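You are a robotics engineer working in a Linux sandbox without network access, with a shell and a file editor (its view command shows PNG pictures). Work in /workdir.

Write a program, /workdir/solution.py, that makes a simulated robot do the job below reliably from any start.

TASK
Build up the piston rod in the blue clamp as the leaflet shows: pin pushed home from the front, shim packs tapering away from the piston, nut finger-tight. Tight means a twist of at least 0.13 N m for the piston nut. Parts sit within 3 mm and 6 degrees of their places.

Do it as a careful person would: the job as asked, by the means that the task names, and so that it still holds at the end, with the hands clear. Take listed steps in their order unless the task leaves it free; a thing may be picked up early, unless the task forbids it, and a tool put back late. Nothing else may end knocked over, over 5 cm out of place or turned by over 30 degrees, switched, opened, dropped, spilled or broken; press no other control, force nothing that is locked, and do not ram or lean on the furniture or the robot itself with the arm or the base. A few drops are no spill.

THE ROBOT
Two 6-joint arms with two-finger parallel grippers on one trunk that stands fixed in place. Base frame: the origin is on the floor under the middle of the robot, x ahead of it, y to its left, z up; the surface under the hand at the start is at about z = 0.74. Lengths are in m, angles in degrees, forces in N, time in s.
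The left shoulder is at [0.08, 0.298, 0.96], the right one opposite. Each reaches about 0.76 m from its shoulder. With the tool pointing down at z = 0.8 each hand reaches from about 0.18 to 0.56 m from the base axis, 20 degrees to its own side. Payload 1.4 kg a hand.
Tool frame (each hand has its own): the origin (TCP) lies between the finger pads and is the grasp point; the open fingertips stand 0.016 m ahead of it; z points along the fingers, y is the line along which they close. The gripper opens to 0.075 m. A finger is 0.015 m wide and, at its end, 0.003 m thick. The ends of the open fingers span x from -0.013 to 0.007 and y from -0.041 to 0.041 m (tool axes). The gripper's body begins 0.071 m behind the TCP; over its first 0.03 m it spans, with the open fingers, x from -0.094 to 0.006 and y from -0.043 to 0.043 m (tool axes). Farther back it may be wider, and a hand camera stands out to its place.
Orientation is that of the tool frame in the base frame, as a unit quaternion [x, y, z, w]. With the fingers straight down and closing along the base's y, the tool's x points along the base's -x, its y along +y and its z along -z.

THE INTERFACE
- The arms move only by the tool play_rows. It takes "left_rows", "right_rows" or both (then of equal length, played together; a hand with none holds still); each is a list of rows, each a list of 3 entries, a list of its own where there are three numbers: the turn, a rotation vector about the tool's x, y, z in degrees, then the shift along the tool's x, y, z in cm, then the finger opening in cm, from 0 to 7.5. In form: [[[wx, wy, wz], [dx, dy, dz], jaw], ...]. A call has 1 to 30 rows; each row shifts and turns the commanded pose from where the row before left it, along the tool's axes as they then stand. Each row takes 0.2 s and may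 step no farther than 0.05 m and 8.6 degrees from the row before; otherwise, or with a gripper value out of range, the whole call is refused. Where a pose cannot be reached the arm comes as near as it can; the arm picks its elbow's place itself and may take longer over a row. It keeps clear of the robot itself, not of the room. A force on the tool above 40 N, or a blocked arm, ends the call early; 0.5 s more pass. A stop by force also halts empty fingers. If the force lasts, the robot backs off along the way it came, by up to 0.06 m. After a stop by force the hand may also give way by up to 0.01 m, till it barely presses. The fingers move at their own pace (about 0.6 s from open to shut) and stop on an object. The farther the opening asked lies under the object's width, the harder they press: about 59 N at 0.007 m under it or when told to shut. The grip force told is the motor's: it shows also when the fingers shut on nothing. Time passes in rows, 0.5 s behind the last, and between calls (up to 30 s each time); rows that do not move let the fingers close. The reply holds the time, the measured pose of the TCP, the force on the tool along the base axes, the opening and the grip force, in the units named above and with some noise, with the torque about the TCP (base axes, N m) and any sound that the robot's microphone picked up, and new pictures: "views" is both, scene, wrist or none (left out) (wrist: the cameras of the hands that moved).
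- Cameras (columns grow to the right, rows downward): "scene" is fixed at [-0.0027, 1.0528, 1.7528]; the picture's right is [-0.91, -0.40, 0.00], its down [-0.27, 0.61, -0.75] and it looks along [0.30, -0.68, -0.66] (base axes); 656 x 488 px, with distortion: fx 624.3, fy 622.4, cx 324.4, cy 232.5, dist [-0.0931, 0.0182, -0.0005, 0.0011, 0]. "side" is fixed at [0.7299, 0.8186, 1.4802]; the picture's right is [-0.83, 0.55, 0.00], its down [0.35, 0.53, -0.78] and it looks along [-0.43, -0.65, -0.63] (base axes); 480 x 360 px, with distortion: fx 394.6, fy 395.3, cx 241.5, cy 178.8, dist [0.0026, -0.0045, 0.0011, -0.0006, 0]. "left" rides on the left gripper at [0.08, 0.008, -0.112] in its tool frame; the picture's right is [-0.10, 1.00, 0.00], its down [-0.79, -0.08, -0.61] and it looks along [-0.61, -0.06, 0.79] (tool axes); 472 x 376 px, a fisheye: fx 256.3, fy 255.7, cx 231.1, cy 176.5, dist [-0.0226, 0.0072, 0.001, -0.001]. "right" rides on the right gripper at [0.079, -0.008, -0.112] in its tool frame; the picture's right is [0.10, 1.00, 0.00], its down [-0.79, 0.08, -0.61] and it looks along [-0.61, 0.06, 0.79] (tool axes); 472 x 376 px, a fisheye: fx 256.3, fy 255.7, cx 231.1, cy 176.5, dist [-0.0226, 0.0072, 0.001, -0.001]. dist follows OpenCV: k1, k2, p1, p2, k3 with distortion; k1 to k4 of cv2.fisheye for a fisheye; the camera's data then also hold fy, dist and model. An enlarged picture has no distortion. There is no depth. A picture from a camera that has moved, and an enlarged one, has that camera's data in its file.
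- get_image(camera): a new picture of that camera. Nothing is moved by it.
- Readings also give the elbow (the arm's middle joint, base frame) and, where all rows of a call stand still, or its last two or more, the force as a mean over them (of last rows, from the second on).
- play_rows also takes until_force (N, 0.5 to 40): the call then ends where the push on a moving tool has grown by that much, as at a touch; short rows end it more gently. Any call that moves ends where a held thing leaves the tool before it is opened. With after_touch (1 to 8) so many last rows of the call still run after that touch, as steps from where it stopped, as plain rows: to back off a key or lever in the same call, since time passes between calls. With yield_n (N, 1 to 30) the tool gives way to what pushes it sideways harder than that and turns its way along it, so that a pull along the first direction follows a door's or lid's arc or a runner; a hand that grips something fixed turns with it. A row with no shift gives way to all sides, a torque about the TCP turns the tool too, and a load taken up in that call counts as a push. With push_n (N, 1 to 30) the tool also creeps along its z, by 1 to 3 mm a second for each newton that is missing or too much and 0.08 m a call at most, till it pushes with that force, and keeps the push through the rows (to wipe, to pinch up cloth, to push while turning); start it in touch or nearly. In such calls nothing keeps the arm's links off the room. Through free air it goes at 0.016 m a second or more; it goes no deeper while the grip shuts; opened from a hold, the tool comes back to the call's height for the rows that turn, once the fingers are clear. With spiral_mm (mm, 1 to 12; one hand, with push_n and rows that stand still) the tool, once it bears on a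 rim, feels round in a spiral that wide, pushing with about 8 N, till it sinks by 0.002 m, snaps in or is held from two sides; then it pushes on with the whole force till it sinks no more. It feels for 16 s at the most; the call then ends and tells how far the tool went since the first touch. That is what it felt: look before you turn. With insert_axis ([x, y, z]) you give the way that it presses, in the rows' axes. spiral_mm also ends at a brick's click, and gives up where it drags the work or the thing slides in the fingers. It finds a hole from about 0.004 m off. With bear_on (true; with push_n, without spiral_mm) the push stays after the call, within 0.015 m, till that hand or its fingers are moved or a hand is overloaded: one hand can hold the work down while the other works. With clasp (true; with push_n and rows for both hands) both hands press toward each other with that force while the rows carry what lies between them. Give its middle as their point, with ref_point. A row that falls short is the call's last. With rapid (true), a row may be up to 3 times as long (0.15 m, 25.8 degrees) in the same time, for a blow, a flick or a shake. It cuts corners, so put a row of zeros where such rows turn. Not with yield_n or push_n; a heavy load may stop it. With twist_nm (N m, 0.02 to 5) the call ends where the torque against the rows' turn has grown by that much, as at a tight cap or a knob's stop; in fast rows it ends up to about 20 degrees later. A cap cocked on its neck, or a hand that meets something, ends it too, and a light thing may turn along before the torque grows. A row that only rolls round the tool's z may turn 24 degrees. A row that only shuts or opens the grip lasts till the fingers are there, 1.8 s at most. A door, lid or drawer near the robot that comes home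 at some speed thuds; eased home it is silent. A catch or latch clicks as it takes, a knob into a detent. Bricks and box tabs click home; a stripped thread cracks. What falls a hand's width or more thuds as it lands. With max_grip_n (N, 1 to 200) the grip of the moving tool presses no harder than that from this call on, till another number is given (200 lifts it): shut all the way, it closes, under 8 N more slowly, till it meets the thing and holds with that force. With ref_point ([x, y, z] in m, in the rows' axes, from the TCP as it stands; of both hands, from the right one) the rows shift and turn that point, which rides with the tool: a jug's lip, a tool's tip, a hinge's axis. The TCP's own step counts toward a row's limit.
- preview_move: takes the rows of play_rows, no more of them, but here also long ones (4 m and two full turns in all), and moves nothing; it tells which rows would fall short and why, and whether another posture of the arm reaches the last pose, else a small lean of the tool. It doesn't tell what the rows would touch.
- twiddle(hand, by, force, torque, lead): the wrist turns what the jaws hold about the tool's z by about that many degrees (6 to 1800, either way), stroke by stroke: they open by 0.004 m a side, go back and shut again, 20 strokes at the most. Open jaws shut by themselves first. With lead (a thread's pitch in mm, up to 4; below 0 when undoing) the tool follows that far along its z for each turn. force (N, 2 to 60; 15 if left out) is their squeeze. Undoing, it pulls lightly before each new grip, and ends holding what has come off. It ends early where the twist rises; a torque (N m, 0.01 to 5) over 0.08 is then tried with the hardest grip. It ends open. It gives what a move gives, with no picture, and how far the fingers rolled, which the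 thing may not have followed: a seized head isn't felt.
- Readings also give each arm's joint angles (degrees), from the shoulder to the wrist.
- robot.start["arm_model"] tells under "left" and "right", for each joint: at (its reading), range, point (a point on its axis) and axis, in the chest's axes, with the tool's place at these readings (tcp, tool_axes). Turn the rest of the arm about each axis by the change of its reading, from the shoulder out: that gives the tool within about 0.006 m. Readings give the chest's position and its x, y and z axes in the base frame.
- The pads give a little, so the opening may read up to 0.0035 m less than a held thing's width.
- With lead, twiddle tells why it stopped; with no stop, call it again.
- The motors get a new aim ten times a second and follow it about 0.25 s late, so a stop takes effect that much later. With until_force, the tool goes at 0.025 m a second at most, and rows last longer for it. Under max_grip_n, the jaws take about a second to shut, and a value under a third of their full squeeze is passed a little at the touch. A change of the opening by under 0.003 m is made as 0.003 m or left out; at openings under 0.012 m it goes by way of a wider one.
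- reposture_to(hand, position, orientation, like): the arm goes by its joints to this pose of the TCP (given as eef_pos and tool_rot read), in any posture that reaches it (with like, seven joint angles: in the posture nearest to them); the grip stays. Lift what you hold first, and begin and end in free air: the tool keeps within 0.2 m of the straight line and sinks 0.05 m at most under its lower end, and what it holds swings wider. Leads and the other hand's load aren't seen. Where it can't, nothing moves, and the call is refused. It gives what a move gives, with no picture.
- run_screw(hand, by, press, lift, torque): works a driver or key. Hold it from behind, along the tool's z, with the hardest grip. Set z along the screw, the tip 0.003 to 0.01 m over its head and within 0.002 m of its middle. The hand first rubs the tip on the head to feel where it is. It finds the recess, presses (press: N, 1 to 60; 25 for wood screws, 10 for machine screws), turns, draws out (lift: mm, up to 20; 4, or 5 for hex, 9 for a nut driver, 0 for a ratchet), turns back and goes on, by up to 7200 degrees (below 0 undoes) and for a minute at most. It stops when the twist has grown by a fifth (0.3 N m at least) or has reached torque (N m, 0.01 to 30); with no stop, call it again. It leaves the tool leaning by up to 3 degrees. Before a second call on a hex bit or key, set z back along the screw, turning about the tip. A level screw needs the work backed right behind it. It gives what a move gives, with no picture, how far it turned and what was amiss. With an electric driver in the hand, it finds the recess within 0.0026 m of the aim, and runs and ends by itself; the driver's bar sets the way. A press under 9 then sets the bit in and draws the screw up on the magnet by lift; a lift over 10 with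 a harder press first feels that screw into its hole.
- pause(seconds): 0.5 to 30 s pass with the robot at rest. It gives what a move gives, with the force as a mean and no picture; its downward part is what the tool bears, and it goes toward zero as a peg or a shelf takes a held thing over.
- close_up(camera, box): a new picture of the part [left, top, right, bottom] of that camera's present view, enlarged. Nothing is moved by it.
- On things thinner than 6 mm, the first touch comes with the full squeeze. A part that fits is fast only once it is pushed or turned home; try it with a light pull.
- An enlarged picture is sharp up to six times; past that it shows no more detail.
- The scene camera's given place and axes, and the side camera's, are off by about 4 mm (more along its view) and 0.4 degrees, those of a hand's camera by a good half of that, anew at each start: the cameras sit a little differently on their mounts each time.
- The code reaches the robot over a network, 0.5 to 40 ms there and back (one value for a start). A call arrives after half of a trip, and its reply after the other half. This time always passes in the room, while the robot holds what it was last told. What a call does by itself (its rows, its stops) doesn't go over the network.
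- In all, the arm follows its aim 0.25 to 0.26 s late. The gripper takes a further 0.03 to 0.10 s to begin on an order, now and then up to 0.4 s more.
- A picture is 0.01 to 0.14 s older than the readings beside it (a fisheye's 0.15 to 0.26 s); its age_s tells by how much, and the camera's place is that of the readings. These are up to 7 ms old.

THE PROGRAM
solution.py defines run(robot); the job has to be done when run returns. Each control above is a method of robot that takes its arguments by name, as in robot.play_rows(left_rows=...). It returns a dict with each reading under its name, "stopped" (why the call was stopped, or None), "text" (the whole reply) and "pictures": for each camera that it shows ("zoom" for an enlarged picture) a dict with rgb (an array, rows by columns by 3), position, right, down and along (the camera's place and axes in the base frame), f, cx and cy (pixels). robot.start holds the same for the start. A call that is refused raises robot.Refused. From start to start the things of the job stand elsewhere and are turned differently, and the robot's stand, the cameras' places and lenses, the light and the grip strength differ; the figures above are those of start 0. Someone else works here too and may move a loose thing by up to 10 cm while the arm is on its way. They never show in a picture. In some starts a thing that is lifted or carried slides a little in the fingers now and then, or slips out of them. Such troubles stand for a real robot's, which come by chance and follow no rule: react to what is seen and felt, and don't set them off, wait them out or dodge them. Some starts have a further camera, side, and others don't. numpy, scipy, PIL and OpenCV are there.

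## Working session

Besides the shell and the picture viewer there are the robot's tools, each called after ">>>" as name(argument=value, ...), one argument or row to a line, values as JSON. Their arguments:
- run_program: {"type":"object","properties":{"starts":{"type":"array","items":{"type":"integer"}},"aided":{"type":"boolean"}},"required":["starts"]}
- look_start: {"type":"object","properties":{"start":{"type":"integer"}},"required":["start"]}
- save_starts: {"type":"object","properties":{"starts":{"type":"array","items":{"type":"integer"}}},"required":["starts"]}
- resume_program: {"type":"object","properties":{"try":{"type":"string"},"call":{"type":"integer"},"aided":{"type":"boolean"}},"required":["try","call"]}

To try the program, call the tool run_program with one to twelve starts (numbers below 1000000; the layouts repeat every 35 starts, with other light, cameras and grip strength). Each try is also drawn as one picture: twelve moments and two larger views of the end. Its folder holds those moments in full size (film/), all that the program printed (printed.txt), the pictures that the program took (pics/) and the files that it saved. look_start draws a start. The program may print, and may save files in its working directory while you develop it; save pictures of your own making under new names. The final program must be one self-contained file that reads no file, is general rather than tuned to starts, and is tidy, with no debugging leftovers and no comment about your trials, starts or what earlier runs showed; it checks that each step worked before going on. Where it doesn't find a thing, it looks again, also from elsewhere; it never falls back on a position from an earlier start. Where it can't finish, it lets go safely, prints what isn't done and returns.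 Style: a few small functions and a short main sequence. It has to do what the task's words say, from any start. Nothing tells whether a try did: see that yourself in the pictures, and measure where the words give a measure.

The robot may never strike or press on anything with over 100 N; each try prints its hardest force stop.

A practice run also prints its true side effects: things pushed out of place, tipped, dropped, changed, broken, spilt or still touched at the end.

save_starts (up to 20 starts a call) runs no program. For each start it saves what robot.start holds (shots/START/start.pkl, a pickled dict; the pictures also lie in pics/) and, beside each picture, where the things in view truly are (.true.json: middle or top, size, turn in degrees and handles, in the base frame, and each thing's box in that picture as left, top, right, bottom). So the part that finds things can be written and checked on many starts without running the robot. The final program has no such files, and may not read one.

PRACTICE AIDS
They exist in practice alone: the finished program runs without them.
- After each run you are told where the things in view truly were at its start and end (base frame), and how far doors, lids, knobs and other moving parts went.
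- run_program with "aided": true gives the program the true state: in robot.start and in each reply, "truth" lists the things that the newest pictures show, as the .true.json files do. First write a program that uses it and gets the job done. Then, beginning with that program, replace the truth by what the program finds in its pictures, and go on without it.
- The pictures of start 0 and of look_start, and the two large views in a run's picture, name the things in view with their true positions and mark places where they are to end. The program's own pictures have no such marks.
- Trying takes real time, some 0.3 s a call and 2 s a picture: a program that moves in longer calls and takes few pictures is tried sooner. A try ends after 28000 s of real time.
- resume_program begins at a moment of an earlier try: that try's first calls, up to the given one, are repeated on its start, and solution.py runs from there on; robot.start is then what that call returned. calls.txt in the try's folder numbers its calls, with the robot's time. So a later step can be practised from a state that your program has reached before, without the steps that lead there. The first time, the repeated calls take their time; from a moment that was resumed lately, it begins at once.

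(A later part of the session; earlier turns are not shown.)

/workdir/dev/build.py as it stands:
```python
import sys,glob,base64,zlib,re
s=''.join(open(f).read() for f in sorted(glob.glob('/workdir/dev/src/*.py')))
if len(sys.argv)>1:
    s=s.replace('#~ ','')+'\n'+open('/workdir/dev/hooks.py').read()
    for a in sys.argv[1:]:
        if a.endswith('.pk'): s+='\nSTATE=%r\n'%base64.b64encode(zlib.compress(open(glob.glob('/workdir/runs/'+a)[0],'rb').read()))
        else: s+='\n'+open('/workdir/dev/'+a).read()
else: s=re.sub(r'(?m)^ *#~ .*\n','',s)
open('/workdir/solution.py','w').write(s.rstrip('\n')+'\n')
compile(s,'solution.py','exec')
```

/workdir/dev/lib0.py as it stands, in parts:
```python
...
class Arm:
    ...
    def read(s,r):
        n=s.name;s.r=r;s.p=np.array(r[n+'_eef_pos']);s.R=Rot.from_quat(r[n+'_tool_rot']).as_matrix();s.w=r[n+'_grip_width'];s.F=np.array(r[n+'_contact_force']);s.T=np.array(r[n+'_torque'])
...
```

```bash
cd /workdir; cat dev/src/h_take.py
```

```text
# ------------------------------------------------------------------ taking

SIGHT = np.linspace([0.08, 0, -0.112], GRASP, 16)[1:-3]
LEANS = (-35, -25, -15, 0, 15, 30, 45, 49, 52, 57)
SKID = 0.003  # how far leaning fingertips slide on as they are pressed on the table


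def opening(part):
    return min(OPEN, 2 * part.radius + (0.012 if part.astray else 0.018))


def merit(arm, tools, solids, jaw, least=0.005, elbow=BENT):
    """How well the hand can stand in all these poses: the room it has, less for a twisted wrist or a stretched arm."""
    postures = [arm.posture(tool) for tool in tools]
    if not all(reachable(q, 2.5, elbow) for q in postures):
        return -np.inf
    room = min(arm.clearance(q, solids, jaw, SIGHT) for q in postures)
    strain = 1.5e-4 * abs(postures[0][4:]).max() + 6e-4 * max(BENT - postures[0][2], 0)
    return max(min(room, 0.02) + 0.02 - strain, 1e-4) if room > least else -np.inf


def obstacles(bench, part):
    """The solids round a part, without the one that it lies on."""
    hold = part.hold
    return [solid for solid in bench.solids(part)
            if solid.top > hold[2] + 0.012 or solid.distance(level(hold, 0)[None]) > -0.002]


def grips(bench, arm, part, lean, **limits):
    """The hand's poses for taking a part at a lean, with their merits."""
    hold, solids = part.hold, obstacles(bench, part)
    tools = [hand_at(hold, heading, lean) for heading in part.headings(bearing(hold - arm.root))]
    rated = [(merit(arm, [tool, tool + UP * 0.04], solids, opening(part), **limits), tool) for tool in tools]
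    return [pair for pair in rated if pair[0] > 0 and not (part.thin and lean < 0)]


def plan_fit(bench, part):
    """The arm, and its poses for taking a part and for holding it at the start of its way in; or None."""
    best, around, stops = (0, None), bench.surroundings(part), [part.way * -0.02, part.way * min(part.depth, 0.09)]
    for (rank, lean), arm in itertools.product(enumerate(part.leans if part.ready else ()), bench.arms):
        if best[0] > 0.08 - 0.003 * rank:
            break
        goal, takes = bench.mark(arm, part) @ part.home + part.way * -part.depth, grips(bench, arm, part, lean)
        if part.on_rod:
            target = goal.p + UP * (part.hold - part.pose.p)[2]
            pairs = [(take, hand_at(target, bearing(target - arm.root) + aside, lean))
                     for take in sorted(takes, key=lambda take: take[0])[-1:] for aside in range(-60, 61, 15)]
        else:
            pairs = [(take, goal @ Pose(R=turn(UP * spin)) @ part.pose.inv @ take[1]) for take in takes for spin in part.symmetries]
        for (ease, take), put in pairs:
            score = ease + merit(arm, [put + way for way in stops], around, opening(part), 0.002) - 0.003 * rank
            if score > best[0] and elevation(put.R[:, 0]) < 0:
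                best = score, (arm, take, put)
    return best[1]


def moves(bench, part, arm, fitter):
    """The ways in which an arm can set a part down for the arm that is to fit it: rows of score, arm and its two poses."""
    spot = bench.free_spot([arm, fitter], part)
    outward, axis, solids = bearing(spot - fitter.root), part.pose.R @ part.axis, bench.solids(part)
    height = part.radius if part.sided and elevation(axis) < -60 else 0.012
    puts = [hand_at(spot + UP * height, heading, lean) for heading in range(-180, 180, 15) for lean in LEANS]
    puts = [(merit(arm, [put, put + UP * 0.04], solids, opening(part)), put) for put in puts]
    takes = [take for lean in LEANS for take in grips(bench, arm, part, lean, least=-0.002, elbow=STRETCHED)]
    return [(1000 * (a + b) - part.awkwardness(put.R @ take.R.T @ axis, outward), arm, take, Pose(spot, put.R))
            for a, take in takes for b, put in puts if b > 0]


def plan_move(bench, part):
    """The arm, and its poses for taking a part and for setting it down where it is easier to fit; or None."""
    outcomes, plans, pose = {}, [], part.pose
    choice = [move for arms in itertools.product(bench.arms, repeat=2) for move in moves(bench, part, *arms)]
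    for _, arm, take, put in sorted(choice, key=lambda move: -move[0]):
        outcomes.setdefault((*put.p, *np.round(2 * put.R @ take.R.T @ pose.R @ part.axis)), (arm, take, put))
    for arm, take, put in list(outcomes.values())[:14]:
        landing = part.laid(put.p, put.R @ take.R.T @ pose.R)
        plans.append((arm, take, landing @ pose.inv @ take))
        part.pose = toppled(part, landing)
        fits, part.pose = plan_fit(bench, part), pose
        if fits:
            return plans[-1]
    return plans[0] if plans else None


def toppled(part, pose):
    """How a part comes to rest on the table when it is let go in a pose."""
    axis = pose.R @ part.axis
    rise = 90 * np.sign(axis[2]) * (abs(elevation(axis)) > bearing((part.width, part.height)))
    R = turn(unit(np.cross(axis, UP) + 1e-9) * (rise - elevation(axis))) @ pose.R
    return part.righted(part.laid(level(pose(part.middle), TABLE), R))


def sight(arm, part, doubt):
    """Looks whether a part lies where it is thought to, and notes its exact pose."""
    #~ TAG[0]=part.name.replace(' ','')+'_sight'
    view = arm.look(part.pose(part.middle), max(part.radius, 0.02) + 3 * doubt + 0.003)
    spread = [5, 5, 8] + [doubt] * 3 if part.astray else [0.7, 0.7, 8, doubt, doubt, min(doubt, 0.003)]
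    pose, share = locate(view, part.resting, part.pose, spread, part.spins)
    #~ log(' sight',fmt(part.pose.inv@pose),round(share,2),'col %.1f'%part.off_colour(view,pose))
    seen = share - 0.04 * part.off_colour(view, pose) > 0.5
    if seen:
        part.pose = pose
    return seen


def pinch(bench, arm, part, over_part):
    """Lowers the open fingers round a part and shuts them. Tells whether they hold it.
    If something stops the hand on its way down, the fingertips' places are avoided from then on."""
    for trim, doubt in zip(UP * [[0], [-0.002], [0.002]], (0.0012, 0.004, 0.004)):
        arm.settle(over_part() + trim, 0.001)
        sight(arm, part, doubt)
        if not arm.settle(over_part() + trim, 0.0007):
            tips = arm.tool([[0.002, side * arm.width / 2, 0.016] for side in (1, -1)])
            bench.snags += [Solid(Pose(tip), tip[2], 0.005) for tip in tips]
            #~ show(arm,' SNAG',over_part())
            return False
        if part.thin:
            arm.slide(over_part() + UP * -0.014, -UP, 0.010, press=0.007)
        arm.grip(0, part.squeeze)
        #~ show(arm,' grip',over_part())
        give = 0.007 if part.squeeze <= SOFT else 0.00155 if part.thin else 0.003
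        if part.width - give < arm.width < 2 * part.radius + 0.001:
            return True
        arm.grip(opening(part))
        arm.shift(arm.read.p - arm.aim.p)
    return False


def draw_out(arm):
    """Lifts the rod till its foot is seen to be clear of its socket, since it may slide in the fingers."""
    for _ in range(4):
        look_in_hand(arm)
        short = arm.part.pose.p[2] + 0.03 - (arm.tool @ arm.held).p[2]
        #~ log(' draw short %.1f'%(short*1e3))
        if short < 0:
            return
        arm.glide(arm.tool + UP * (short + 0.008), 0.005)
    raise Trouble("it does not come out of its socket")


def take(bench, arm, part, tool):
    """Takes a part and lifts it, with the hand leaning and heading about as in tool."""
    def over_part():
        turns = (part.headings(heading) - heading + 180) % 360 - 180
        aside = min(turns, key=abs)
        R = turn(UP * aside * (abs(aside) < 35)) @ tool.R
        return Pose(part.hold - R @ GRASP - level(R[:, 2], 0) * SKID * part.thin, R)

    heading, arm.jaw = bearing(tool.R[:, 1]) - 90, opening(part)
    if len(part.spins) == 1 and part.ready:
        part.pose = part.pose @ Pose(R=turn(UP * (heading - bearing(part.pose.R[:, 0]))))
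    standing = part is bench.rod and part.erect
    back = level(tool.R[:, 2], 0) * -0.035 if standing else UP * 0.04
    bench.travel(arm, tool + back)
    if not sight(arm, part, 0.006):
        raise Trouble("it is no longer where it was")
    arm.settle(over_part() + back / 3, 0.002)
    if not pinch(bench, arm, part, over_part):
        part.astray = True
        arm.shift(arm.read.p - arm.aim.p + back)
        raise Trouble("the grip missed it")
    bench.blanks.append(part.pose(part.bulk))
    held = arm.tool.inv @ part.pose
    arm.part, arm.held, part.placed = part, held + EY * -held(part.core)[1], False
    #~ lifting(arm)
    arm.glide(arm.tool + UP * part.sunk, 0.005)
    arm.shift(UP * 0.03)
    if standing:
        draw_out(arm)


def set_down(bench, arm, tool):
    """Lowers what is held to where it lies when the hand is at tool, and lets go."""
    part = arm.part
    bench.travel(arm, tool + UP * 0.04)
    arm.settle(tool + UP * (part.sunk + 0.004), 0.001)
    arm.slide(tool + UP * -0.004, -UP, 0.004, (0.003, 0.005) * part.on_stand)
    #~ show(arm,' down',tool)
    arm.release(opening(part))
    arm.shift(UP * 0.04) if part is not bench.rod else arm.back_off()


def plan_drag(bench, part):
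    """The arm, its pose with a corner of the shut fingertips on top of a part, and the way to pull."""
    top, solids = level(part.pose(part.bulk), part.corners()[:, 2].max() + 0.003), obstacles(bench, part)
    tracks = [level(top, TABLE) + np.outer([0.4, 0.7, 1], turn(UP * heading) @ EX * 0.08) for heading in range(0, 360, 20)]
    ways = [level(track[2] - top, 0) for track in tracks if track[2, 0] > bench.clamp.p[0] - 0.19
            and all(solid.distance(track).min() > part.radius + 0.003 for solid in solids)]
    for beyond, lean, arm, roll, aside in itertools.product(
            (0.3, -0.6), (20, 35, 45, 50, 54, 58, 62, 67), bench.arms, (50, -50, 90, -90), (0, 40, -40)):
        R = attitude(bearing(top - arm.root) + aside, lean) @ turn(UP * roll)
        tool = Pose(top + unit(level(R[:, 2], 0)) * beyond * part.radius - R @ [0.004, 0, 0.016], R)
        if merit(arm, [tool, tool + UP * 0.04], solids, 0.001, 0.002, STRETCHED) > 0:
            for way in sorted(ways, key=lambda way: abs(norm((top + way - arm.root)[:2]) - 0.36))[:5]:
                if merit(arm, [tool + way / 2, tool + way], solids, 0.001, 0.002, STRETCHED) > 0:
                    return arm, tool, way
    raise Trouble("it lies out of reach")


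def drag(bench, part):
    """Draws a part elsewhere that cannot be taken where it lies."""
    arm, tool, way = plan_drag(bench, part)
    #~ log(' drag',arm.name,'lean %.0f'%(90+elevation(tool.R[:,2])),arm.posture(tool).round(),tool.p,way)
    arm.jaw, before = 0, part.pose.p
    bench.travel(arm, tool + UP * 0.04)
    if not sight(arm, part, 0.006):
        raise Trouble("it is no longer where it was")
    tool += part.pose.p - before
    arm.settle(tool + UP * 0.006, 0.0015)
    arm.slide(tool + UP * -0.01, -UP, 0.015, press=0.013)
    #~ show(arm,' pressed',tool)
    arm.shift(way, pace=0.006)
    #~ show(arm,' dragged',tool+way)
    arm.shift(UP * 0.05 - way / 3)
    before, part.astray = part.pose, True
    for share in (0.8, 0.4, 0):
        part.pose = before + way * share
        if sight(arm, part, 0.009):
            break


def relocate(bench, part):
    """Sets a part down where it is easier to fit. Tells whether there was a way to do so."""
    plan = plan_move(bench, part)
    if plan:
        arm, tool, put = plan
        #~ log(' move',part.name,arm.name,'lean %.0f %.0f'%(-elevation(tool.R[:,0]),-elevation(put.R[:,0])),arm.posture(tool).round(),arm.posture(put).round(),tool.p,put.p)
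        take(bench, arm, part, tool)
        landing = put @ arm.held
        part.on_stand, part.astray = False, True
        part.pose = part.laid(level(landing(part.middle), TABLE), landing.R)
        set_down(bench, arm, part.pose @ arm.held.inv)
        part.pose = toppled(part, part.pose)
    return bool(plan)


def fetch(bench, part):
    """Takes a part so that it can be fitted; where needed, it or a neighbour in the way is moved first.
    Gives the arm, and its pose at the start of the part's way in."""
    for _ in range(6):
        plan = plan_fit(bench, part)
        if plan:
            arm, tool, put = plan
            #~ log(' plan',arm.name,'lean %.0f %.0f'%(-elevation(tool.R[:,0]),-elevation(put.R[:,0])),arm.posture(tool).round(),arm.posture(put).round(),tool.p,put.p)
            take(bench, arm, part, tool)
            return arm, put
        if not any(relocate(bench, other) for other in [part] + bench.neighbours(part)):
            drag(bench, part)
    raise Trouble("it could not be brought to hand")


def look_in_hand(arm):
    """Notes how the part sits in the hand now, since it may have slid; a long one may have slid far."""
    def beside_pads(eye):
        outline = part.squeezed(arm.width)(eye)
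        x, y, z = (held(outline[:, :3]) - GRASP).T
        return outline[(abs(y) < arm.width / 2 - 0.0002) | (np.hypot(x, z) > 0.025)]

    part, found, aside = arm.part, [], 0.002 if arm.part.ringed else 0.004
    for held in [arm.held @ Pose(UP * -slid) for slid in np.arange(0, part.height / 3, 0.016)]:
        #~ TAG[0]=part.name.replace(' ','')+'_hand'
        view = arm.look((arm.tool @ held)(part.middle), max(part.radius, 0.015, min(part.height, 0.044) / 2) + 0.008)
        pose, share = locate(view, beside_pads, arm.tool @ held, [1.5, 1.5, 3, 0.0012, 0.0012, 0.0012])
        if share < 0.75:
            wide = locate(view, beside_pads, arm.tool @ held, [3, 3, 3, aside, aside, 0.004], range(-20, 21, 5), held.R[1])
            #~ log(' narrow',fmt(held.inv@arm.tool.inv@pose),round(share,2),'wide',fmt(held.inv@arm.tool.inv@wide[0]),round(wide[1],2))
            pose, share = wide if wide[1] > share + 0.12 else (pose, share)
        #~ log(' in hand',fmt(arm.held.inv@arm.tool.inv@pose),round(share,2))
        found.append((share, arm.tool.inv @ pose))
        if share > 0.6:
            break
    share, held = max(found, key=lambda row: row[0])
    if share < 0.4:
        raise Trouble("it sits askew in the fingers")
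    arm.held = held


def let_go(bench):
    """Puts whatever is held back where it was taken from."""
    for arm in bench.arms:
        if arm.part:
            set_down(bench, arm, arm.part.pose @ arm.held.inv)
```

```bash
cd /workdir; cat dev/src/i_fit.py dev/src/j_nut.py dev/src/k_main.py; cat dev/hooks.py dev/y0.py dev/z5.py
```

```text
# ----------------------------------------------------------------- fitting

ATTEMPTS = 10


def enter(arm, mouth, way):
    """Moves what is held along a way that begins at an edge, feeling about if it catches there.
    mouth is the hand's pose at that edge. Tells whether it got to the end."""
    axis = unit(way)
    if not arm.settle(mouth + axis * -0.007, 0.001):
        return False
    arm.glide(mouth + axis * -0.0015, 0.003)
    #~ show(arm,' hover',mouth)
    left = arm.slide(mouth + way, axis, 0.006 + 0.006 * abs(axis[0]), (0.003, 0.004, 0.0055))
    #~ show(arm,' slid left %.1f'%(left*1e3),mouth)
    return left < 0.002 + 0.1 * norm(way)


def line_up(bench, arm):
    """Looks at the part in the hand and at where it goes. Gives the hand's pose for their first touch."""
    part = arm.part
    look_in_hand(arm)
    goal = bench.landmark(arm, part) @ part.home @ Pose(part.way * -part.depth)
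    if part.on_rod:
        goal = Pose(goal.p, turn(UP * bearing((arm.tool @ arm.held).R[:, 0])))
    return goal @ arm.held.inv


def insert(bench, arm):
    """Brings the part in the hand as far along its way as the hand can go. The camera judges its distance
    least well, so the last tries are made nearer and farther."""
    part = arm.part
    way = bench.clamp.R @ part.way
    for farther in (0, 0, 0.005, -0.005):
        arm.settle(line_up(bench, arm) + way * -0.010, 0.0015)
        mouth = line_up(bench, arm) + unit(level(arm.tool.R[:, 2], 0)) * farther
        if all(enter(arm, mouth + way * start, way * (end - start)) for start, end in part.stages(mouth, arm.held)):
            return
        arm.glide(arm.tool + way * ((mouth.p - arm.tool.p) @ way - 0.015), 0.01)
    raise Trouble("it caught on its way in")


def shortfall(bench, arm, part, expected=(0,), least=0.55):
    """How far a part is seen to stand short of its home; infinite if it is not seen there."""
    home = (bench.mark(arm, part) if part.on_rod else bench.landmark(arm, part)) @ part.home
    spread = [1, 1, 3, 0.002, 0.002, 0.002] if part.on_rod else [0.5] * 3 + list(0.0004 + 0.003 * abs(part.way))
    #~ TAG[0]=part.name.replace(' ','')+'_seat'
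    view = arm.look(home(part.middle - 0.03 * EX * part.way), 0.032 + 0.01 * part.way[0], True)
    pose, share = max((locate(view, part.fitted, home @ Pose(part.way * -gap), spread, part.spins) for gap in expected),
                      key=lambda found: found[1])
    #~ log(' seat',fmt(home.inv@pose),round(share,2))
    return -home.inv(pose.p) @ part.way if share > least else np.inf


def inspect(bench, part, **options):
    """The same, seen from a better place."""
    point = (bench.mark(None, part) @ part.home)(part.middle - 0.03 * EX * part.way)
    for lean, arm, aside in itertools.product((45, 35, 55), sorted(bench.arms, key=lambda arm: norm(point - arm.root)), (0, 25, -25)):
        heading, arm.jaw = bearing(point - arm.root) + aside, OPEN
        tool = hand_at(point + turn(UP * heading) @ [-0.06, 0, 0.05], heading, lean)
        if merit(arm, [tool], bench.solids(), OPEN) > 0:
            bench.travel(arm, tool)
            return shortfall(bench, arm, part, **options)
    return np.inf


def push_pin(bench, gap):
    """Pushes on the pin's knob with the tips of the shut fingers."""
    for heading, lean, arm in itertools.product((0, 30, 50, 65), (40, 30), sorted(bench.arms, key=lambda arm: norm(bench.clamp.p - arm.root))):
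        home = bench.mark(arm, bench.pin) @ bench.pin.home
        axis, R = home.R[:, 0], home.R @ turn(EY * -15) @ attitude(-heading * arm.side, lean)
        end = Pose(home(EX * -KNOB) - R @ [-0.002, 0, 0.015], R)
        start = end + axis * -(gap + 0.01)
        if merit(arm, [start, start + UP * 0.03, end], bench.surroundings() + bench.stack[:1] + bench.stack[2:], 0.001) > 0:
            #~ log(' push',arm.name,heading,lean,arm.posture(start).round())
            arm.jaw = 0
            bench.travel(arm, start + UP * 0.03)
            arm.settle(start, 0.001)
            left = arm.slide(end + axis * 0.002, axis, 0.018)
            #~ show(arm,' pushed left %.1f'%(left*1e3),end)
            return arm.shift(axis * -0.02 + UP * 0.03)


def pin_goes_home(bench):
    """Pushes the pin once, and again while it is seen to stand out. Tells whether it is home."""
    for pushes in range(4):
        gap = inspect(bench, bench.pin, expected=np.arange(0, 0.04, 0.009))
        #~ log('pin gap %.1f'%(gap*1e3),now())
        if gap > PIN_LENGTH or (pushes and gap < 0.0012):
            break
        push_pin(bench, max(gap, 0))
    return gap < 0.0025


def is_fitted(bench, part):
    """Whether a part is seen at its home. A fainter sign will do if it was put there and is found nowhere else."""
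    least = 0.48 if part.placed and not part.pose else 0.55
    return pin_goes_home(bench) if part is bench.pin else abs(inspect(bench, part, least=least)) < 0.005


def hover_rod(bench, arm, tool):
    """Brings the rod high over the clamp, with the hand about as in tool, and looks how it sits in the fingers.
    Gives the hand's pose with the rod's foot a little above the pocket."""
    rod, flip = bench.rod, Pose(R=turn(UP * 180))
    goal = bench.mark(arm, rod) @ rod.home + UP * (rod.depth + 0.02)
    if (tool @ arm.held).R[:, 0] @ goal.R[:, 0] < 0:
        arm.held, rod.pose = arm.held @ flip, rod.pose @ flip
    bench.travel(arm, goal @ arm.held.inv + UP * 0.045)
    look_in_hand(arm)
    return goal @ arm.held.inv


def fit_part(bench, part):
    """Takes a part to its place and lets go. Tells whether it is seen to sit there."""
    arm, put = fetch(bench, part)
    #~ trial(bench,arm,put)
    bench.travel(arm, hover_rod(bench, arm, put) if part is bench.rod else put + part.way * -0.016 + UP * 0.004)
    insert(bench, arm)
    arm.release(opening(part))
    part.astray = part.placed = True
    seated = part is not bench.pin and abs(shortfall(bench, arm, part)) < 0.004
    arm.back_off()
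    return seated or is_fitted(bench, part)


def install(bench, part):
    """Fits a part; where that fails, looks for it anew and starts over."""
    for attempt in range(ATTEMPTS):
        #~ log('==',part.name,attempt,now())
        try:
            if attempt:
                let_go(bench)
                part.astray |= attempt > 1 and part is not bench.pin
                bench.survey()
            if fit_part(bench, part) if part.pose else is_fitted(bench, part):
                return bench.note_fitted(part)
            why = "it does not sit right" if part.pose else "it was not found"
        except Trouble as trouble:
            why = trouble
        #~ log('TROUBLE',why,now())
    raise Trouble("%s: %s" % (part.name, why))


# --------------------------------------------------------------------- nut

PITCH, WIDE, SNUG = 0.00125, 0.036, 0.014
TIGHT, FIRM = 0.27, 0.38  # N m as read, which includes the joints' friction


class Spanner:
    """Turns the nut on the rod by strokes of a leaning hand about the rod's axis."""

    def __init__(self, bench):
        self.bench, self.nut = bench, bench.nut
        for self.sweep, spare, self.lean, self.arm, aside in itertools.product(
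                (120, 60), (10, 6, 3), (45, 50, 55, 60), bench.arms, (0, -4, 4)):
            tip = bench.mark(self.arm, self.nut).p
            self.middle = bearing(tip - self.arm.root) + aside
            if all(reachable(self.arm.posture(hand_at(tip, self.middle + self.sweep * side, self.lean)), spare)
                   for side in (-0.5, 0, 0.5)):
                return
        raise Trouble("the nut is out of reach")

    def approach(self, first):
        """Looks at the nut and sets the open fingers at its flats, heading at first or up to 60 degrees on.
        Gives the point between them and how far the nut stands above its seat."""
        arm, nut = self.arm, self.nut
        seat, arm.jaw = self.bench.mark(arm, nut) @ nut.seat, WIDE
        self.bench.travel(arm, hand_at(seat(UP * 0.038), first - 30, self.lean))
        #~ TAG[0]='nut_on'
        view = arm.look(seat(UP * 0.008), 0.026, True)
        pose, share = locate(view, nut.shape, seat + UP * 0.003, [1, 1, 8, 0.003, 0.003, 0.003], nut.all_spins)
        #~ log(' nut',fmt(seat.inv@pose),round(share,2),now())
        if share < 0.45:
            raise Trouble("the nut is not seen on the rod")
        centre, heading = pose.p + UP * 0.0102, first - (first - bearing(pose.R[:, 0]) - 30) % 60
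        arm.settle(hand_at(centre + UP * 0.012, heading, self.lean), 0.003)
        arm.settle(hand_at(centre, heading, self.lean), 0.0008)
        return centre, pose.p[2] - seat.p[2]

    def run_down(self):
        """Spins the nut on with a light grip till it resists."""
        arm, first, last = self.arm, self.middle + self.sweep / 2, self.middle - self.sweep / 2
        centre, height = self.approach(first)
        trim, lowest = arm.aim.p - arm.read.p, centre[2] - max(height, 0)
        for _ in range(int(2500 / self.sweep)):
            centre[2] = max(centre[2] - PITCH * self.sweep / 360, lowest)
            arm.jaw = SNUG
            stopped = arm.swing(centre + trim, self.lean, last, 15, twist_nm=0.12)
            #~ show(arm,' stroke %s %.2f'%(stopped and stopped[:60],self.twist()),hand_at(centre,last,self.lean))
            if stopped or arm.width > self.nut.width + 0.0006:
                break
            arm.jaw = WIDE
            arm.swing(centre + trim, self.lean, first)
            miss = centre - arm.tool(GRASP)
            #~ show(arm,' back',hand_at(centre,first,self.lean))
            trim += 0.6 * miss
            if norm(miss) > 0.0025:
                arm.settle(hand_at(centre, first, self.lean), 0.0012)
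        self.let_go()

    def twist(self):
        arm = self.arm
        return (arm.torque - np.cross(arm.tool.R @ GRASP, arm.force))[2]

    def tighten(self):
        """Turns the nut in small steps with a hard grip. Tells whether it is tight on its seat."""
        arm, twist = self.arm, 0
        centre, height = self.approach(self.middle + 45)
        arm.grip(0)
        trim, heading = arm.aim.p - arm.read.p, bearing(arm.tool.R[:, 2])
        end = max(heading - 50, self.middle - 50)
        while heading > end and twist < FIRM and abs(arm.width - self.nut.width) < 0.0018:
            heading -= 4 if twist < 0.1 else 2
            arm.swing(centre + trim, self.lean, heading)
            twist = max(twist, self.twist())
            #~ log('  tight h %.1f lag %.1f'%(heading,bearing(arm.tool.R[:,2])-heading),'twist %.2f'%self.twist(),arm.torque[2],arm.force,arm.width)
        self.let_go()
        return twist >= TIGHT and height < 0.004

    def let_go(self):
        self.arm.grip(WIDE)
        self.arm.shift(UP * 0.028)


def screw_nut_down(bench):
    spanner = Spanner(bench)
    #~ log('spanner',spanner.arm.name,spanner.sweep,spanner.lean,now())
    for _ in range(4):
        spanner.run_down()
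        if spanner.tighten():
            return
    raise Trouble("the nut is not tight")


# -------------------------------------------------------------------- main

def build(bench):
    bench.arms[1].park([UNKNOWN])
    bench.clamp = measure_arms(bench.arms, bench.clamp)
    bench.survey()
    for part in list(bench.loose):
        #~ if skip(bench,part):continue
        install(bench, part)
        #~ stash(bench,part.name.replace(' ',''))
    screw_nut_down(bench)
    if not pin_goes_home(bench):
        raise Trouble("the pin is not home")


def run(robot):
    #~ robot=Spy(robot)
    bench = Bench(robot)
    for step in (build, let_go, Bench.park):
        try:
            step(bench)
        except Exception as trouble:
            #~ isinstance(trouble,Trouble) or log('CRASH',traceback.format_exc())
            print("Not done:", trouble, "| still loose:", ", ".join(part.name for part in bench.loose) or "nothing")
    #~ log('END',now())
import pickle, time
from PIL import Image
np.set_printoptions(precision=4,suppress=True,linewidth=200)
_L=open('log.txt','a'); _N=[0]; TAG=['cal']; SAVE=[True]; DEBUG=[]; _T=[0,time.time(),time.process_time()]; BARE=False; DROP=[None]; TRUTH={}
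def log(*a): print(*a,file=_L,flush=True)
def now(): return '#%d t=%d real=%d cpu=%d'%(_N[0],_T[0],time.time()-_T[1],time.process_time()-_T[2])
def fmt(P): return str((P.p*1000).round(1))+str(turn_of(P.R).round(1))
def skip(bench,part): return BARE and part.on_rod and part is not bench.nut and (bench.loose.append(bench.loose.pop(bench.loose.index(part))) or True)
def trial(bench,arm,put): pass
def lifting(arm): pass
class Spy:
    def __init__(s,r): s._r=r; s.start=r.start; s.Refused=r.Refused; s.last=r.start
    def __getattr__(s,n):
        f=getattr(s._r,n)
        def call(**k):
            drop=n=='play_rows' and DROP[0] is not None
            if drop:
                key=[a for a in k if a.endswith('_rows')][0];rows=k[key];j=int(DROP[0]*len(rows));DROP[0]=None
                k[key]=rows[:j]+[[a,b,6.5] for a,b,c in rows[j:j+3]];log(' DROP at row',j,'of',len(rows))
            r=f(**k);_N[0]+=1
            if drop:r['stopped']='injected: the held thing left the tool';log(' dropped near',r[key[:-5]+'_eef_pos'])
            for t in r.get('truth') or ():TRUTH[t['name'],t['size'][0],tuple(np.round(t['centre'],2))]=t
            if 'left_eef_pos' in r:s.last=r;_T[0]=r['t']
            x=[l[:200] for l in r.get('text','').split('\n') if l and not l.startswith(('left_','right_','chest','t:','left joints','right joints','truth','stopped')) and 'stops so far' not in l]
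            if n not in('close_up','get_image','preview_move') and (x or r.get('stopped')): log('  !#%d'%_N[0],n,{a:b for a,b in k.items() if 'rows' not in a},'STOP',r.get('stopped'),x)
            return r
        return call
_look=Arm.look
def _look2(self,point,half,*a,**k):
    v=_look(self,point,half,*a,**k);v.name='%04d_%s'%(_N[0],TAG[0])
    if SAVE[0]:
        pic=dict(v.lens,rgb=cv2.imencode('.jpg',v.rgb,[1,97,cv2.IMWRITE_JPEG_SAMPLING_FACTOR,cv2.IMWRITE_JPEG_SAMPLING_FACTOR_444])[1])
        pickle.dump(dict(pic=pic,cam=(v.pose.p,v.pose.R),tool=(self.tool.p,self.tool.R),w=self.width,point=point,arm=self.name,clear=np.packbits(v.clear),held=self.part and (self.held.p,self.held.R)),open(v.name+'.pkl','wb'))
    return v
Arm.look=_look2
_fit=fit
def fit(view,shape,pose,*a,**k):
    P,share=_fit(view,shape,pose,*a,**k)
    if hasattr(view,'name') and 'tile' not in view.name:
        d=view.__dict__.setdefault('dots',{});d[getattr(shape,'__qualname__','s')]=(traced(view,shape,P)[1],share)
        im=(255*(view.rgb/255)**.8).astype(np.uint8)
        for i,(px,sh) in enumerate(d.values()):
            c=[(255,0,0),(0,255,0),(255,255,0)][i%3]
            for u in px:cv2.circle(im,(int(u[0]*16),int(u[1]*16)),17,c,-1,shift=4)
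            cv2.putText(im,'%.2f'%sh,(5+70*i,460),0,.7,c,2)
        Image.fromarray(im).save(view.name+'.jpg',quality=80)
    return P,share
def show(arm,tag='',goal=None):
    t=arm.tool;r=arm.robot.last
    log(tag,'#%d'%_N[0],*(['err',((t.p-goal.p)*1000).round(1),'rot',turn_of(t.R@goal.R.T).round(1)] if goal else [t.p]),'F',arm.force,'w',arm.width,r[arm.name+'_grasp_force'])
def stash(b,name):
    r=b.arms[0].robot
    def enc(o):
        if isinstance(o,(Pose,Solid,Part,Arm,Bench)):return ('@',type(o).__name__,id(o),{k:enc(v) for k,v in o.__dict__.items() if k not in('robot','lens','first_views')})
        if isinstance(o,(list,tuple)):return type(o)(enc(v) for v in o)
        if isinstance(o,dict):return ('%',[(enc(k),enc(v)) for k,v in o.items()])
        return o
    pickle.dump((enc(b),_N[0],[dict(a.lens,rgb=np.zeros(a.lens['rgb'].shape,np.uint8)) for a in b.arms]),open(f'state_{name}.pk','wb'));log('STASH',name,now())
def revive(robot):
    import base64,zlib
    e,n,L=pickle.loads(zlib.decompress(base64.b64decode(STATE)));_N[0]=n;seen={}
    def dec(o):
        if isinstance(o,tuple) and len(o)==4 and isinstance(o[0],str) and o[0]=='@':
            if o[2] not in seen:
                x=seen[o[2]]=object.__new__(globals()[o[1]]);x.__dict__.update({k:dec(v) for k,v in o[3].items()})
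            return seen[o[2]]
        if isinstance(o,tuple) and len(o)==2 and isinstance(o[0],str) and o[0]=='%':return {dec(k):dec(v) for k,v in o[1]}
        if isinstance(o,(list,tuple)):return type(o)(dec(v) for v in o)
        return o
    b=dec(e)
    for a,l in zip(b.arms,L):a.robot=robot;a.lens=l;a.note(robot.start)
    return b
_play=Arm.play;_V=open('verbose.txt','a')
def _play2(self,poses,**o):
    a=self.read.p;c=self.aim.p;r=_play(self,poses,**o)
    print('#%d'%_N[0],self.name[0],TAG[0],'cmd',((poses[-1].p-c)*1e3).round(1),'went',((self.read.p-a)*1e3).round(1),'lead',((self.aim.p-self.read.p)*1e3).round(1),'F',self.force,'w',self.width,self.robot.last[self.name+'_grasp_force'],'T',self.torque,file=_V,flush=True)
    return r
Arm.play=_play2
import traceback
_run=run
def run(robot):
    try:_run(robot)
    except Exception:log('CRASH',traceback.format_exc())
_install=install;_fails=[]
def install(bench,part):
    if _T[0]>3300 or len(_fails)>1 or time.time()-_T[1]>6500: raise Trouble('dev limit')
    try:_install(bench,part)
    except Trouble as t:
        log('FAILED',t,now());_fails.append(part.name);stash(bench,'fail'+part.name.replace(' ',''))
        if not part.on_rod or part is bench.nut:raise
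        part.pose=None;bench.loose.remove(part)
        for p in bench.loose:
            if p.name in('stop plate','nut'):break
            p.home=p.home+UP*-part.height;p.depth+=part.height
def screw_nut_down(bench,f=screw_nut_down):
    if _fails:raise Trouble('skipped '+str(_fails))
    f(bench)
NAMES={'spring':'top-out spring','piston':'banded piston','rod':'eyed piston rod','pin':'clamp pin'}
COUNT,P_DROP,P_PIN,P_ROD,P_SLIDE=6,1.,.35,.35,.15
SLIDE=[0];_rng=[None];_dropped=set()
def trial(bench,arm,put):
    part=arm.part
    if part in _dropped or _rng[0].uniform()>(P_ROD if part is bench.rod else P_PIN if part is bench.pin else P_DROP):_dropped.add(part);return
    _dropped.add(part)
    for other in bench.arms:
        if other is not arm:other.park(bench.solids())
    DROP[0]=_rng[0].uniform(.1,.9)
_skip=[0];_glide=Arm.glide;_shift=Arm.shift
def lifting(arm):
    part=arm.part
    if part.name=='rod' and SLIDE[0]:
        log(' SLIDE',SLIDE[0]);arm.part=None;arm.grip(.02);arm.shift(UP*SLIDE[0]);arm.grip(0);arm.part=part;SLIDE[0]=0;_skip[0]=2*(_rng[0].uniform()<.7);log(' skip',_skip[0])
def _g(self,*a,**k):
    if _skip[0]:_skip[0]-=1
    else:return _glide(self,*a,**k)
def _s(self,*a,**k):
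    if _skip[0]:_skip[0]-=1
    else:return _shift(self,*a,**k)
Arm.glide=_g;Arm.shift=_s
_seek=Bench.seek
def _seek2(self,part,views):
    for t in TRUTH.values():
        if t['name']==NAMES.get(part.name,part.name) or ('shim' in part.name and 'shim' in t['name'] and abs(t['size'][0]-part.width)<.0007):log(' truth',t['centre'],t['tilt'],t['foot_top_z'])
    stash(self,'seek%d'%_N[0]);return _seek(self,part,views)
Bench.seek=_seek2
_survey=Bench.survey
def _survey2(self):TRUTH.clear();_survey(self)
Bench.survey=_survey2
def build(bench):
    bench.arms[1].park([UNKNOWN])
    bench.clamp = measure_arms(bench.arms, bench.clamp)
    bench.survey();rng=_rng[0]=np.random.default_rng(int(bench.clamp.p[0]*1e6))
    rest=bench.loose[2:];far=[k for k,p in enumerate(rest) if p.pose and not plan_fit(bench,p)];_dropped.update(rest[k] for k in far);chosen=[rest[k] for k in sorted(set(list(rng.permutation(len(rest))[:max(COUNT-len(far),0)])+far))]
    if rng.uniform()<P_SLIDE:SLIDE[0]=rng.uniform(.015,.06)
    top=SEAT;last=None;low=rest[:8]
    for part in bench.loose[:2]+chosen:
        if time.time()-_T[1]>LIMIT:break
        if part.on_rod and part is not bench.nut:
            part.recess*=bool(last and last.name=='seal head')
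            if part not in low:top=max(top,SHOULDER)
            top-=part.recess;part.home,part.depth=Pose(UP*(top-TIP)),TIP-top
        bench.loose.remove(part);bench.loose.insert(0,part)
        try:
            install(bench,part);log('DONE',part.name,now())
            if part.on_rod:top+=part.height;last=part
        except Exception as t:
            log('FAILED',t if isinstance(t,Trouble) else 'CRASH '+traceback.format_exc(),now());let_go(bench)
            if part is bench.rod:raise
            bench.loose.remove(part)
LIMIT=3000
ATTEMPTS=4
```

```bash
cd /workdir; python3 dev/build.py; wc -l solution.py; python3 - <<'E'
import ast,re,collections
s=open('/workdir/solution.py').read()
t=ast.parse(s)
names=collections.Counter()
for n in ast.walk(t):
    if isinstance(n,ast.Name) and isinstance(n.ctx,ast.Load):names[n.id]+=1
    if isinstance(n,ast.Attribute) and isinstance(n.ctx,ast.Load):names[n.attr]+=1
for n in ast.walk(t):
    if isinstance(n,(ast.FunctionDef,ast.ClassDef)) and not names[n.name] and not n.name.startswith('__'):print('unused def',n.name)
    if isinstance(n,ast.Name) and isinstance(n.ctx,ast.Store) and not names[n.id]:print('unused name',n.id,n.lineno)
    if isinstance(n,ast.Attribute) and isinstance(n.ctx,ast.Store) and not names[n.attr]:print('unused attr',n.attr,n.lineno)
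for f in ast.walk(t):
    if isinstance(f,ast.FunctionDef):
        used={n.id for n in ast.walk(f) if isinstance(n,ast.Name) and isinstance(n.ctx,ast.Load)}
        for n in ast.walk(f):
            if isinstance(n,ast.Name) and isinstance(n.ctx,ast.Store) and n.id not in used and n.id!='_':print('local unused',f.name,n.id,n.lineno)
        for a in f.args.args:
            if a.arg not in used and a.arg!='self':print('arg unused',f.name,a.arg)
print(max(len(l) for l in s.split('\n')),sum(len(l)>120 for l in s.split('\n')))
print(sorted([(f.end_lineno-f.lineno+1,f.name) for f in ast.walk(t) if isinstance(f,ast.FunctionDef)])[-10:])
E
for d in runs/045_* runs/042_*; do echo $d $(grep -h 'pin gap' $d/log.txt | cut -d' ' -f3 | tr '\n' ' '); done
```

```text
1827 solution.py
unused name _ 1448
unused name _ 1550
unused name _ 1801
unused name _ 119
unused name _ 314
unused name _ 338
unused name _ 579
unused name _ 591
unused name _ 1243
unused name _ 1394
unused name _ 1762
unused name _ 87
unused name _ 87
unused name _ 1087
unused name _ 1109
unused name _ 1109
unused name _ 1282
unused name _ 665
unused name _ 1142
unused name _ 1143
local unused push_pin left 1662
arg unused stages tool
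arg unused stages held
arg unused off_colour view
arg unused off_colour pose
arg unused stages tool
arg unused stages held
arg unused stages held
local unused seek weight 1224
143 41
[(18, 'run_down'), (18, 'slide'), (19, 'pinch'), (19, 'silhouette'), (19, 'survey'), (21, 'look_in_hand'), (21, 'recognise'), (23, 'rings'), (24, 'fit'), (28, 'take')]
runs/045_start111 33.1 -1.8 -1.2
runs/045_start118 26.1 0.2 -0.3
runs/045_start119 -0.5 0.1
runs/045_start120 30.5 -0.3 -1.2
runs/045_start121 1.3 -0.3 -0.2
runs/045_start125 31.6 -2.1 -2.2
runs/045_start134 4.1 0.6 0.3
runs/045_start142 0.1 1.0
runs/045_start68 2.1 -1.3 0.3
runs/045_start69 3.8 0.9 0.5
runs/045_start70 0.2 0.4
runs/045_start71 36.9 0.4 0.5
runs/042_start56 3.1 0.4 0.6
runs/042_start57 25.2 -0.7 -0.5
runs/042_start58 28.2 -2.0 -0.4
runs/042_start59 3.5 -0.9 0.9
runs/042_start60 0.2 0.5
runs/042_start61 -0.0 0.4
runs/042_start62 -0.5 -1.1
runs/042_start63 -0.5 0.7
runs/042_start64
runs/042_start65 4.8 0.6 1.1
runs/042_start66 24.4 -1.0 -0.3
runs/042_start67 25.4 0.3 -0.4
```

```bash
cd /workdir; ls runs/045_start68 | grep -v -E '^[0-9]{4}_' | head -40; cat dev/tr.sh; cat dev/ends.py; df -h /workdir | tail -1
```

```text
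calls.txt
film
film.png
log.txt
pics
printed.txt
solution.py
state_bumprubber.pk
state_bumpwasher.pk
state_endcover.pk
state_largeblueshims.pk
state_largesilvershims.pk
state_mediumsilvershims.pk
state_nut.pk
state_nutwasher.pk
state_pin.pk
state_piston.pk
state_rod.pk
state_rodseal.pk
state_sealhead.pk
state_sealkeeper.pk
state_smallblueshims.pk
state_smallsilvershims.pk
state_spring.pk
state_springcollar.pk
state_stopplate.pk
verbose.txt
for d in /workdir/runs/$1_start*; do echo "## ${d##*/} $(grep -E '^END' $d/log.txt)"; awk '/^==/{p=$0; sub(/ #.*/,"",p)} /^(TROUBLE|FAILED|CRASH)|^  !#/{l=$0; sub(/ real=.*/,"",l); sub(/play_rows /,"",l); if (l !~ /left the tool|torque grew|hardest press|out of reach, app/) print "  " p ": " substr(l,1,110)}' $d/log.txt | head -14; done
from dv import *
ims=[]
for d in sorted(glob.glob(f'/workdir/runs/{sys.argv[1]}_start*')):
    fs=sorted(glob.glob(d+'/*_nut_on.pkl'))
    if not fs:continue
    im=(255*(load(fs[-1])['pic']['rgb']/255)**.8).astype(np.uint8)[::-1,::-1].copy()
    cv2.putText(im,d.split('start')[-1],(4,462),0,1.2,(255,0,255),2);ims.append(im)
mont(ims,'/workdir/tmp/a.jpg',4,.6)
/dev/vda        252G   15G   67G  18% /
```

```bash
cd /workdir; cp -r dev/src dev/src_047pre; awk 'length>120 && !/^ *#~/{print FILENAME":"FNR": "$0}' dev/src/*.py | sed 's#dev/src/##'; cat dev/ed.py
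```

```text
c_shapes.py:45:     neck = silhouette([puck(20.2, 28, 33.8, 0.3), turned((14, 34), (14, 158)), turned((10, 159), (10, 203))], eye, 0.0025)
c_shapes.py:55:     return np.vstack([unhidden(rod, eye, socket * [-1, -1, -1], socket), prism(oblong(*socket[:2]), -0.0017, socket[2], eye)])
d_arm.py:73:         self.width, self.force, self.torque = (np.array(reply[self.name + key]) for key in ("_grip_width", "_contact_force", "_torque"))
d_arm.py:112:         return np.concatenate(gaps + [solid.distance(as_read) for solid in TRUNK] + [points[:len(BODY), 2] - TABLE - 0.003]).min()
d_arm.py:119:             rows = [[turn_of(step.R).round(5).tolist(), (step.p * 100).round(5).tolist(), self.jaw * 100] for step in steps]
d_arm.py:239:         ways = sorted((up + down[::-1] for up in ups for down in downs), key=lambda way: abs(np.diff(way, axis=0)).max(1).sum())
d_arm.py:243:             return all(self.clearance(q, solids) > min([margin] + [least + 0.001 * abs(q - end).max() for end, least in ends])
d_arm.py:290:     for lean, aside, bank, height in itertools.product(range(-15, 46, 10), (0, 20, -20, 45, -45, 70, -70), banks, (1.13, 1.08)):
d_arm.py:294:         if reachable(q, 4) and tool.p[0] > 0.2 and tool.p[1] * arm.side > -0.1 and arm.clearance(q, [HEADROOM], OPEN) > 0.02:
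d_arm.py:328:     votes = sum(cv2.blur(is_blue(View(picture).colours(grid)).astype(np.float32), (17, 19)) for picture in pictures.values())
e_parts.py:15:     def __init__(self, name, diameter, height, bore, colour, rest=TABLE, squeeze=25, pieces=None, rims=None, under=None):
e_parts.py:82:         return outward + np.arange(-130, 131, 10) if self.erect else bearing(self.pose.R @ self.axis) + np.array([0, 180])
e_parts.py:189:         super().__init__("pin", 22, 22, 0, (175, 55, 55), TABLE + 0.032, squeeze=200, pieces=PIN, rims=[(1, 22), (16, 22)])
e_parts.py:214:     return Part(name, diameter, 2, (), colour, PEG, pieces=[puck(diameter, 0, 1.75, 0)], rims=[(diameter, 1.75), (9.9, 1.75)])
e_parts.py:227:                  under=[(15.9, 0), (38.8, 0), (40, 11.45), (40.7, 8.1)], pieces=[puck(40, 0, 22), puck(40.7, 8.1, 11.4, 0.1)]),
f_find.py:32:         edges = sum(cv2.filter2D(slant[..., k], -1, rims * way / r ** 2 / rims.sum()) for k, way in enumerate((x * x - y * y, 2 * x * y)))
f_find.py:44:     for likelihood, spot, view in sorted((spot for view in views for spot in likely_spots(view, part)), key=lambda row: -row[0]):
f_find.py:49:             yield share + 0.5 * likelihood - 0.1 * part.off_colour(view, pose) + 0.1 * (stayed + (part.rest == PEG)), part, pose
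f_find.py:55:     for score, part, pose in sorted((row for part in parts for row in sightings_of(views, part, possible)), key=lambda row: -row[0]):
f_find.py:69:     seen, colours = np.array([view.inside(view.project(grid)) for view in views]), np.array([view.colours(grid) for view in views])
f_find.py:70:     redness = (np.log((colours[..., 0] + 10) / (colours[..., 1] + 10)).clip(-0.2, 0.05) * seen).sum(0) / seen.sum(0).clip(1)
f_find.py:103:     """How a part rests within reach of the line from eye through spot; flat and low is likelier. Gives a score and the pose."""
f_find.py:115:         pose, share = locate(view, part.resting, pose, [sway / 2, sway / 2, 5] + [0.002] * 3, part.all_spins if part.ringed else (0,))
f_find.py:116:         fits = [(pose, share) if other is view or share < 0.4 else locate(other, part.resting, pose, [1] * 3 + [0.005] * 3) for other in views]
g_bench.py:41:             for target in [np.array([x, y, TABLE]) + shift for k, y in enumerate(rows) for x in (0.31, 0.5, 0.68)[::(-1) ** k]]:
g_bench.py:59:         for distance, lean, aside, arm in itertools.product((0.24, 0.32, 0.42), (35, 20, 5, -10), (0, 25, -25, 50, -50, 75, -75), self.arms):
g_bench.py:62:             tool, ray = Pose(point - distance * gaze - R @ arm.mount.p, R), point - np.outer(np.arange(0.06, distance, 0.01), gaze)
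g_bench.py:63:             if (all(gaze @ other < 0.88 for other in sights) and all(solid.distance(ray).min() > 0.015 for solid in solids + TRUNK)
g_bench.py:74:                        key=lambda row: -row[0] * 0.5 ** sum(norm((row[1] - blank)[:2]) < 0.018 for blank in self.blanks))
g_bench.py:83:                 for score, pose in (recognise(looks, part, spot, eye, reach) for reach in (0.016, 0.034) if best[0] < 0.72):
g_bench.py:95:             return (self.plate.distance(level(spot, TABLE)[None]) > 0.005 and all(norm((spot - p)[:2]) > 0.02 for p in taken)
g_bench.py:123:                 first.on_stand = any(norm((first.pose or self.clamp).p - stand.pose.p) < 0.009 for stand in self.stands.get(first, ()))
g_bench.py:135:             self.stands["board"] = [Solid(Pose(level(middle, 0), turn(UP * angle)), TABLE + 0.01, half=np.array(size) / 2 + 0.037)]
g_bench.py:143:         return spots[np.argmax(np.minimum(room, 0.08 + part.height / 2) - 0.3 * effort - 0.06 * norm(spots - part.pose.p, axis=1))]
h_take.py:49:             pairs = [(take, goal @ Pose(R=turn(UP * spin)) @ part.pose.inv @ take[1]) for take in takes for spin in part.symmetries]
h_take.py:58:     """The ways in which an arm can set a part down for the arm that is to fit it: rows of score, arm and its two poses."""
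h_take.py:186:     tracks = [level(top, TABLE) + np.outer([0.4, 0.7, 1], turn(UP * heading) @ EX * 0.08) for heading in range(0, 360, 20)]
h_take.py:265:             wide = locate(view, beside_pads, arm.tool @ held, [3, 3, 3, aside, aside, 0.004], range(-20, 21, 5), held.R[1])
i_fit.py:58:     for lean, arm, aside in itertools.product((45, 35, 55), sorted(bench.arms, key=lambda arm: norm(point - arm.root)), (0, 25, -25)):
i_fit.py:69:     for heading, lean, arm in itertools.product((0, 30, 50, 65), (40, 30), sorted(bench.arms, key=lambda arm: norm(bench.clamp.p - arm.root))):
i_fit.py:74:         if merit(arm, [start, start + UP * 0.03, end], bench.surroundings() + bench.stack[:1] + bench.stack[2:], 0.001) > 0:
def sub(p,*pairs):
    s=open('/workdir/dev/src/'+p).read()
    for a,b in pairs:
        if isinstance(a,tuple):
            i=s.index(a[0]);j=s.index(a[1],i) if a[1] else len(s);s=s[:i]+b+s[j:]
        else:
            assert s.count(a)==1,(p,a,s.count(a));s=s.replace(a,b)
    open('/workdir/dev/src/'+p,'w').write(s)
```

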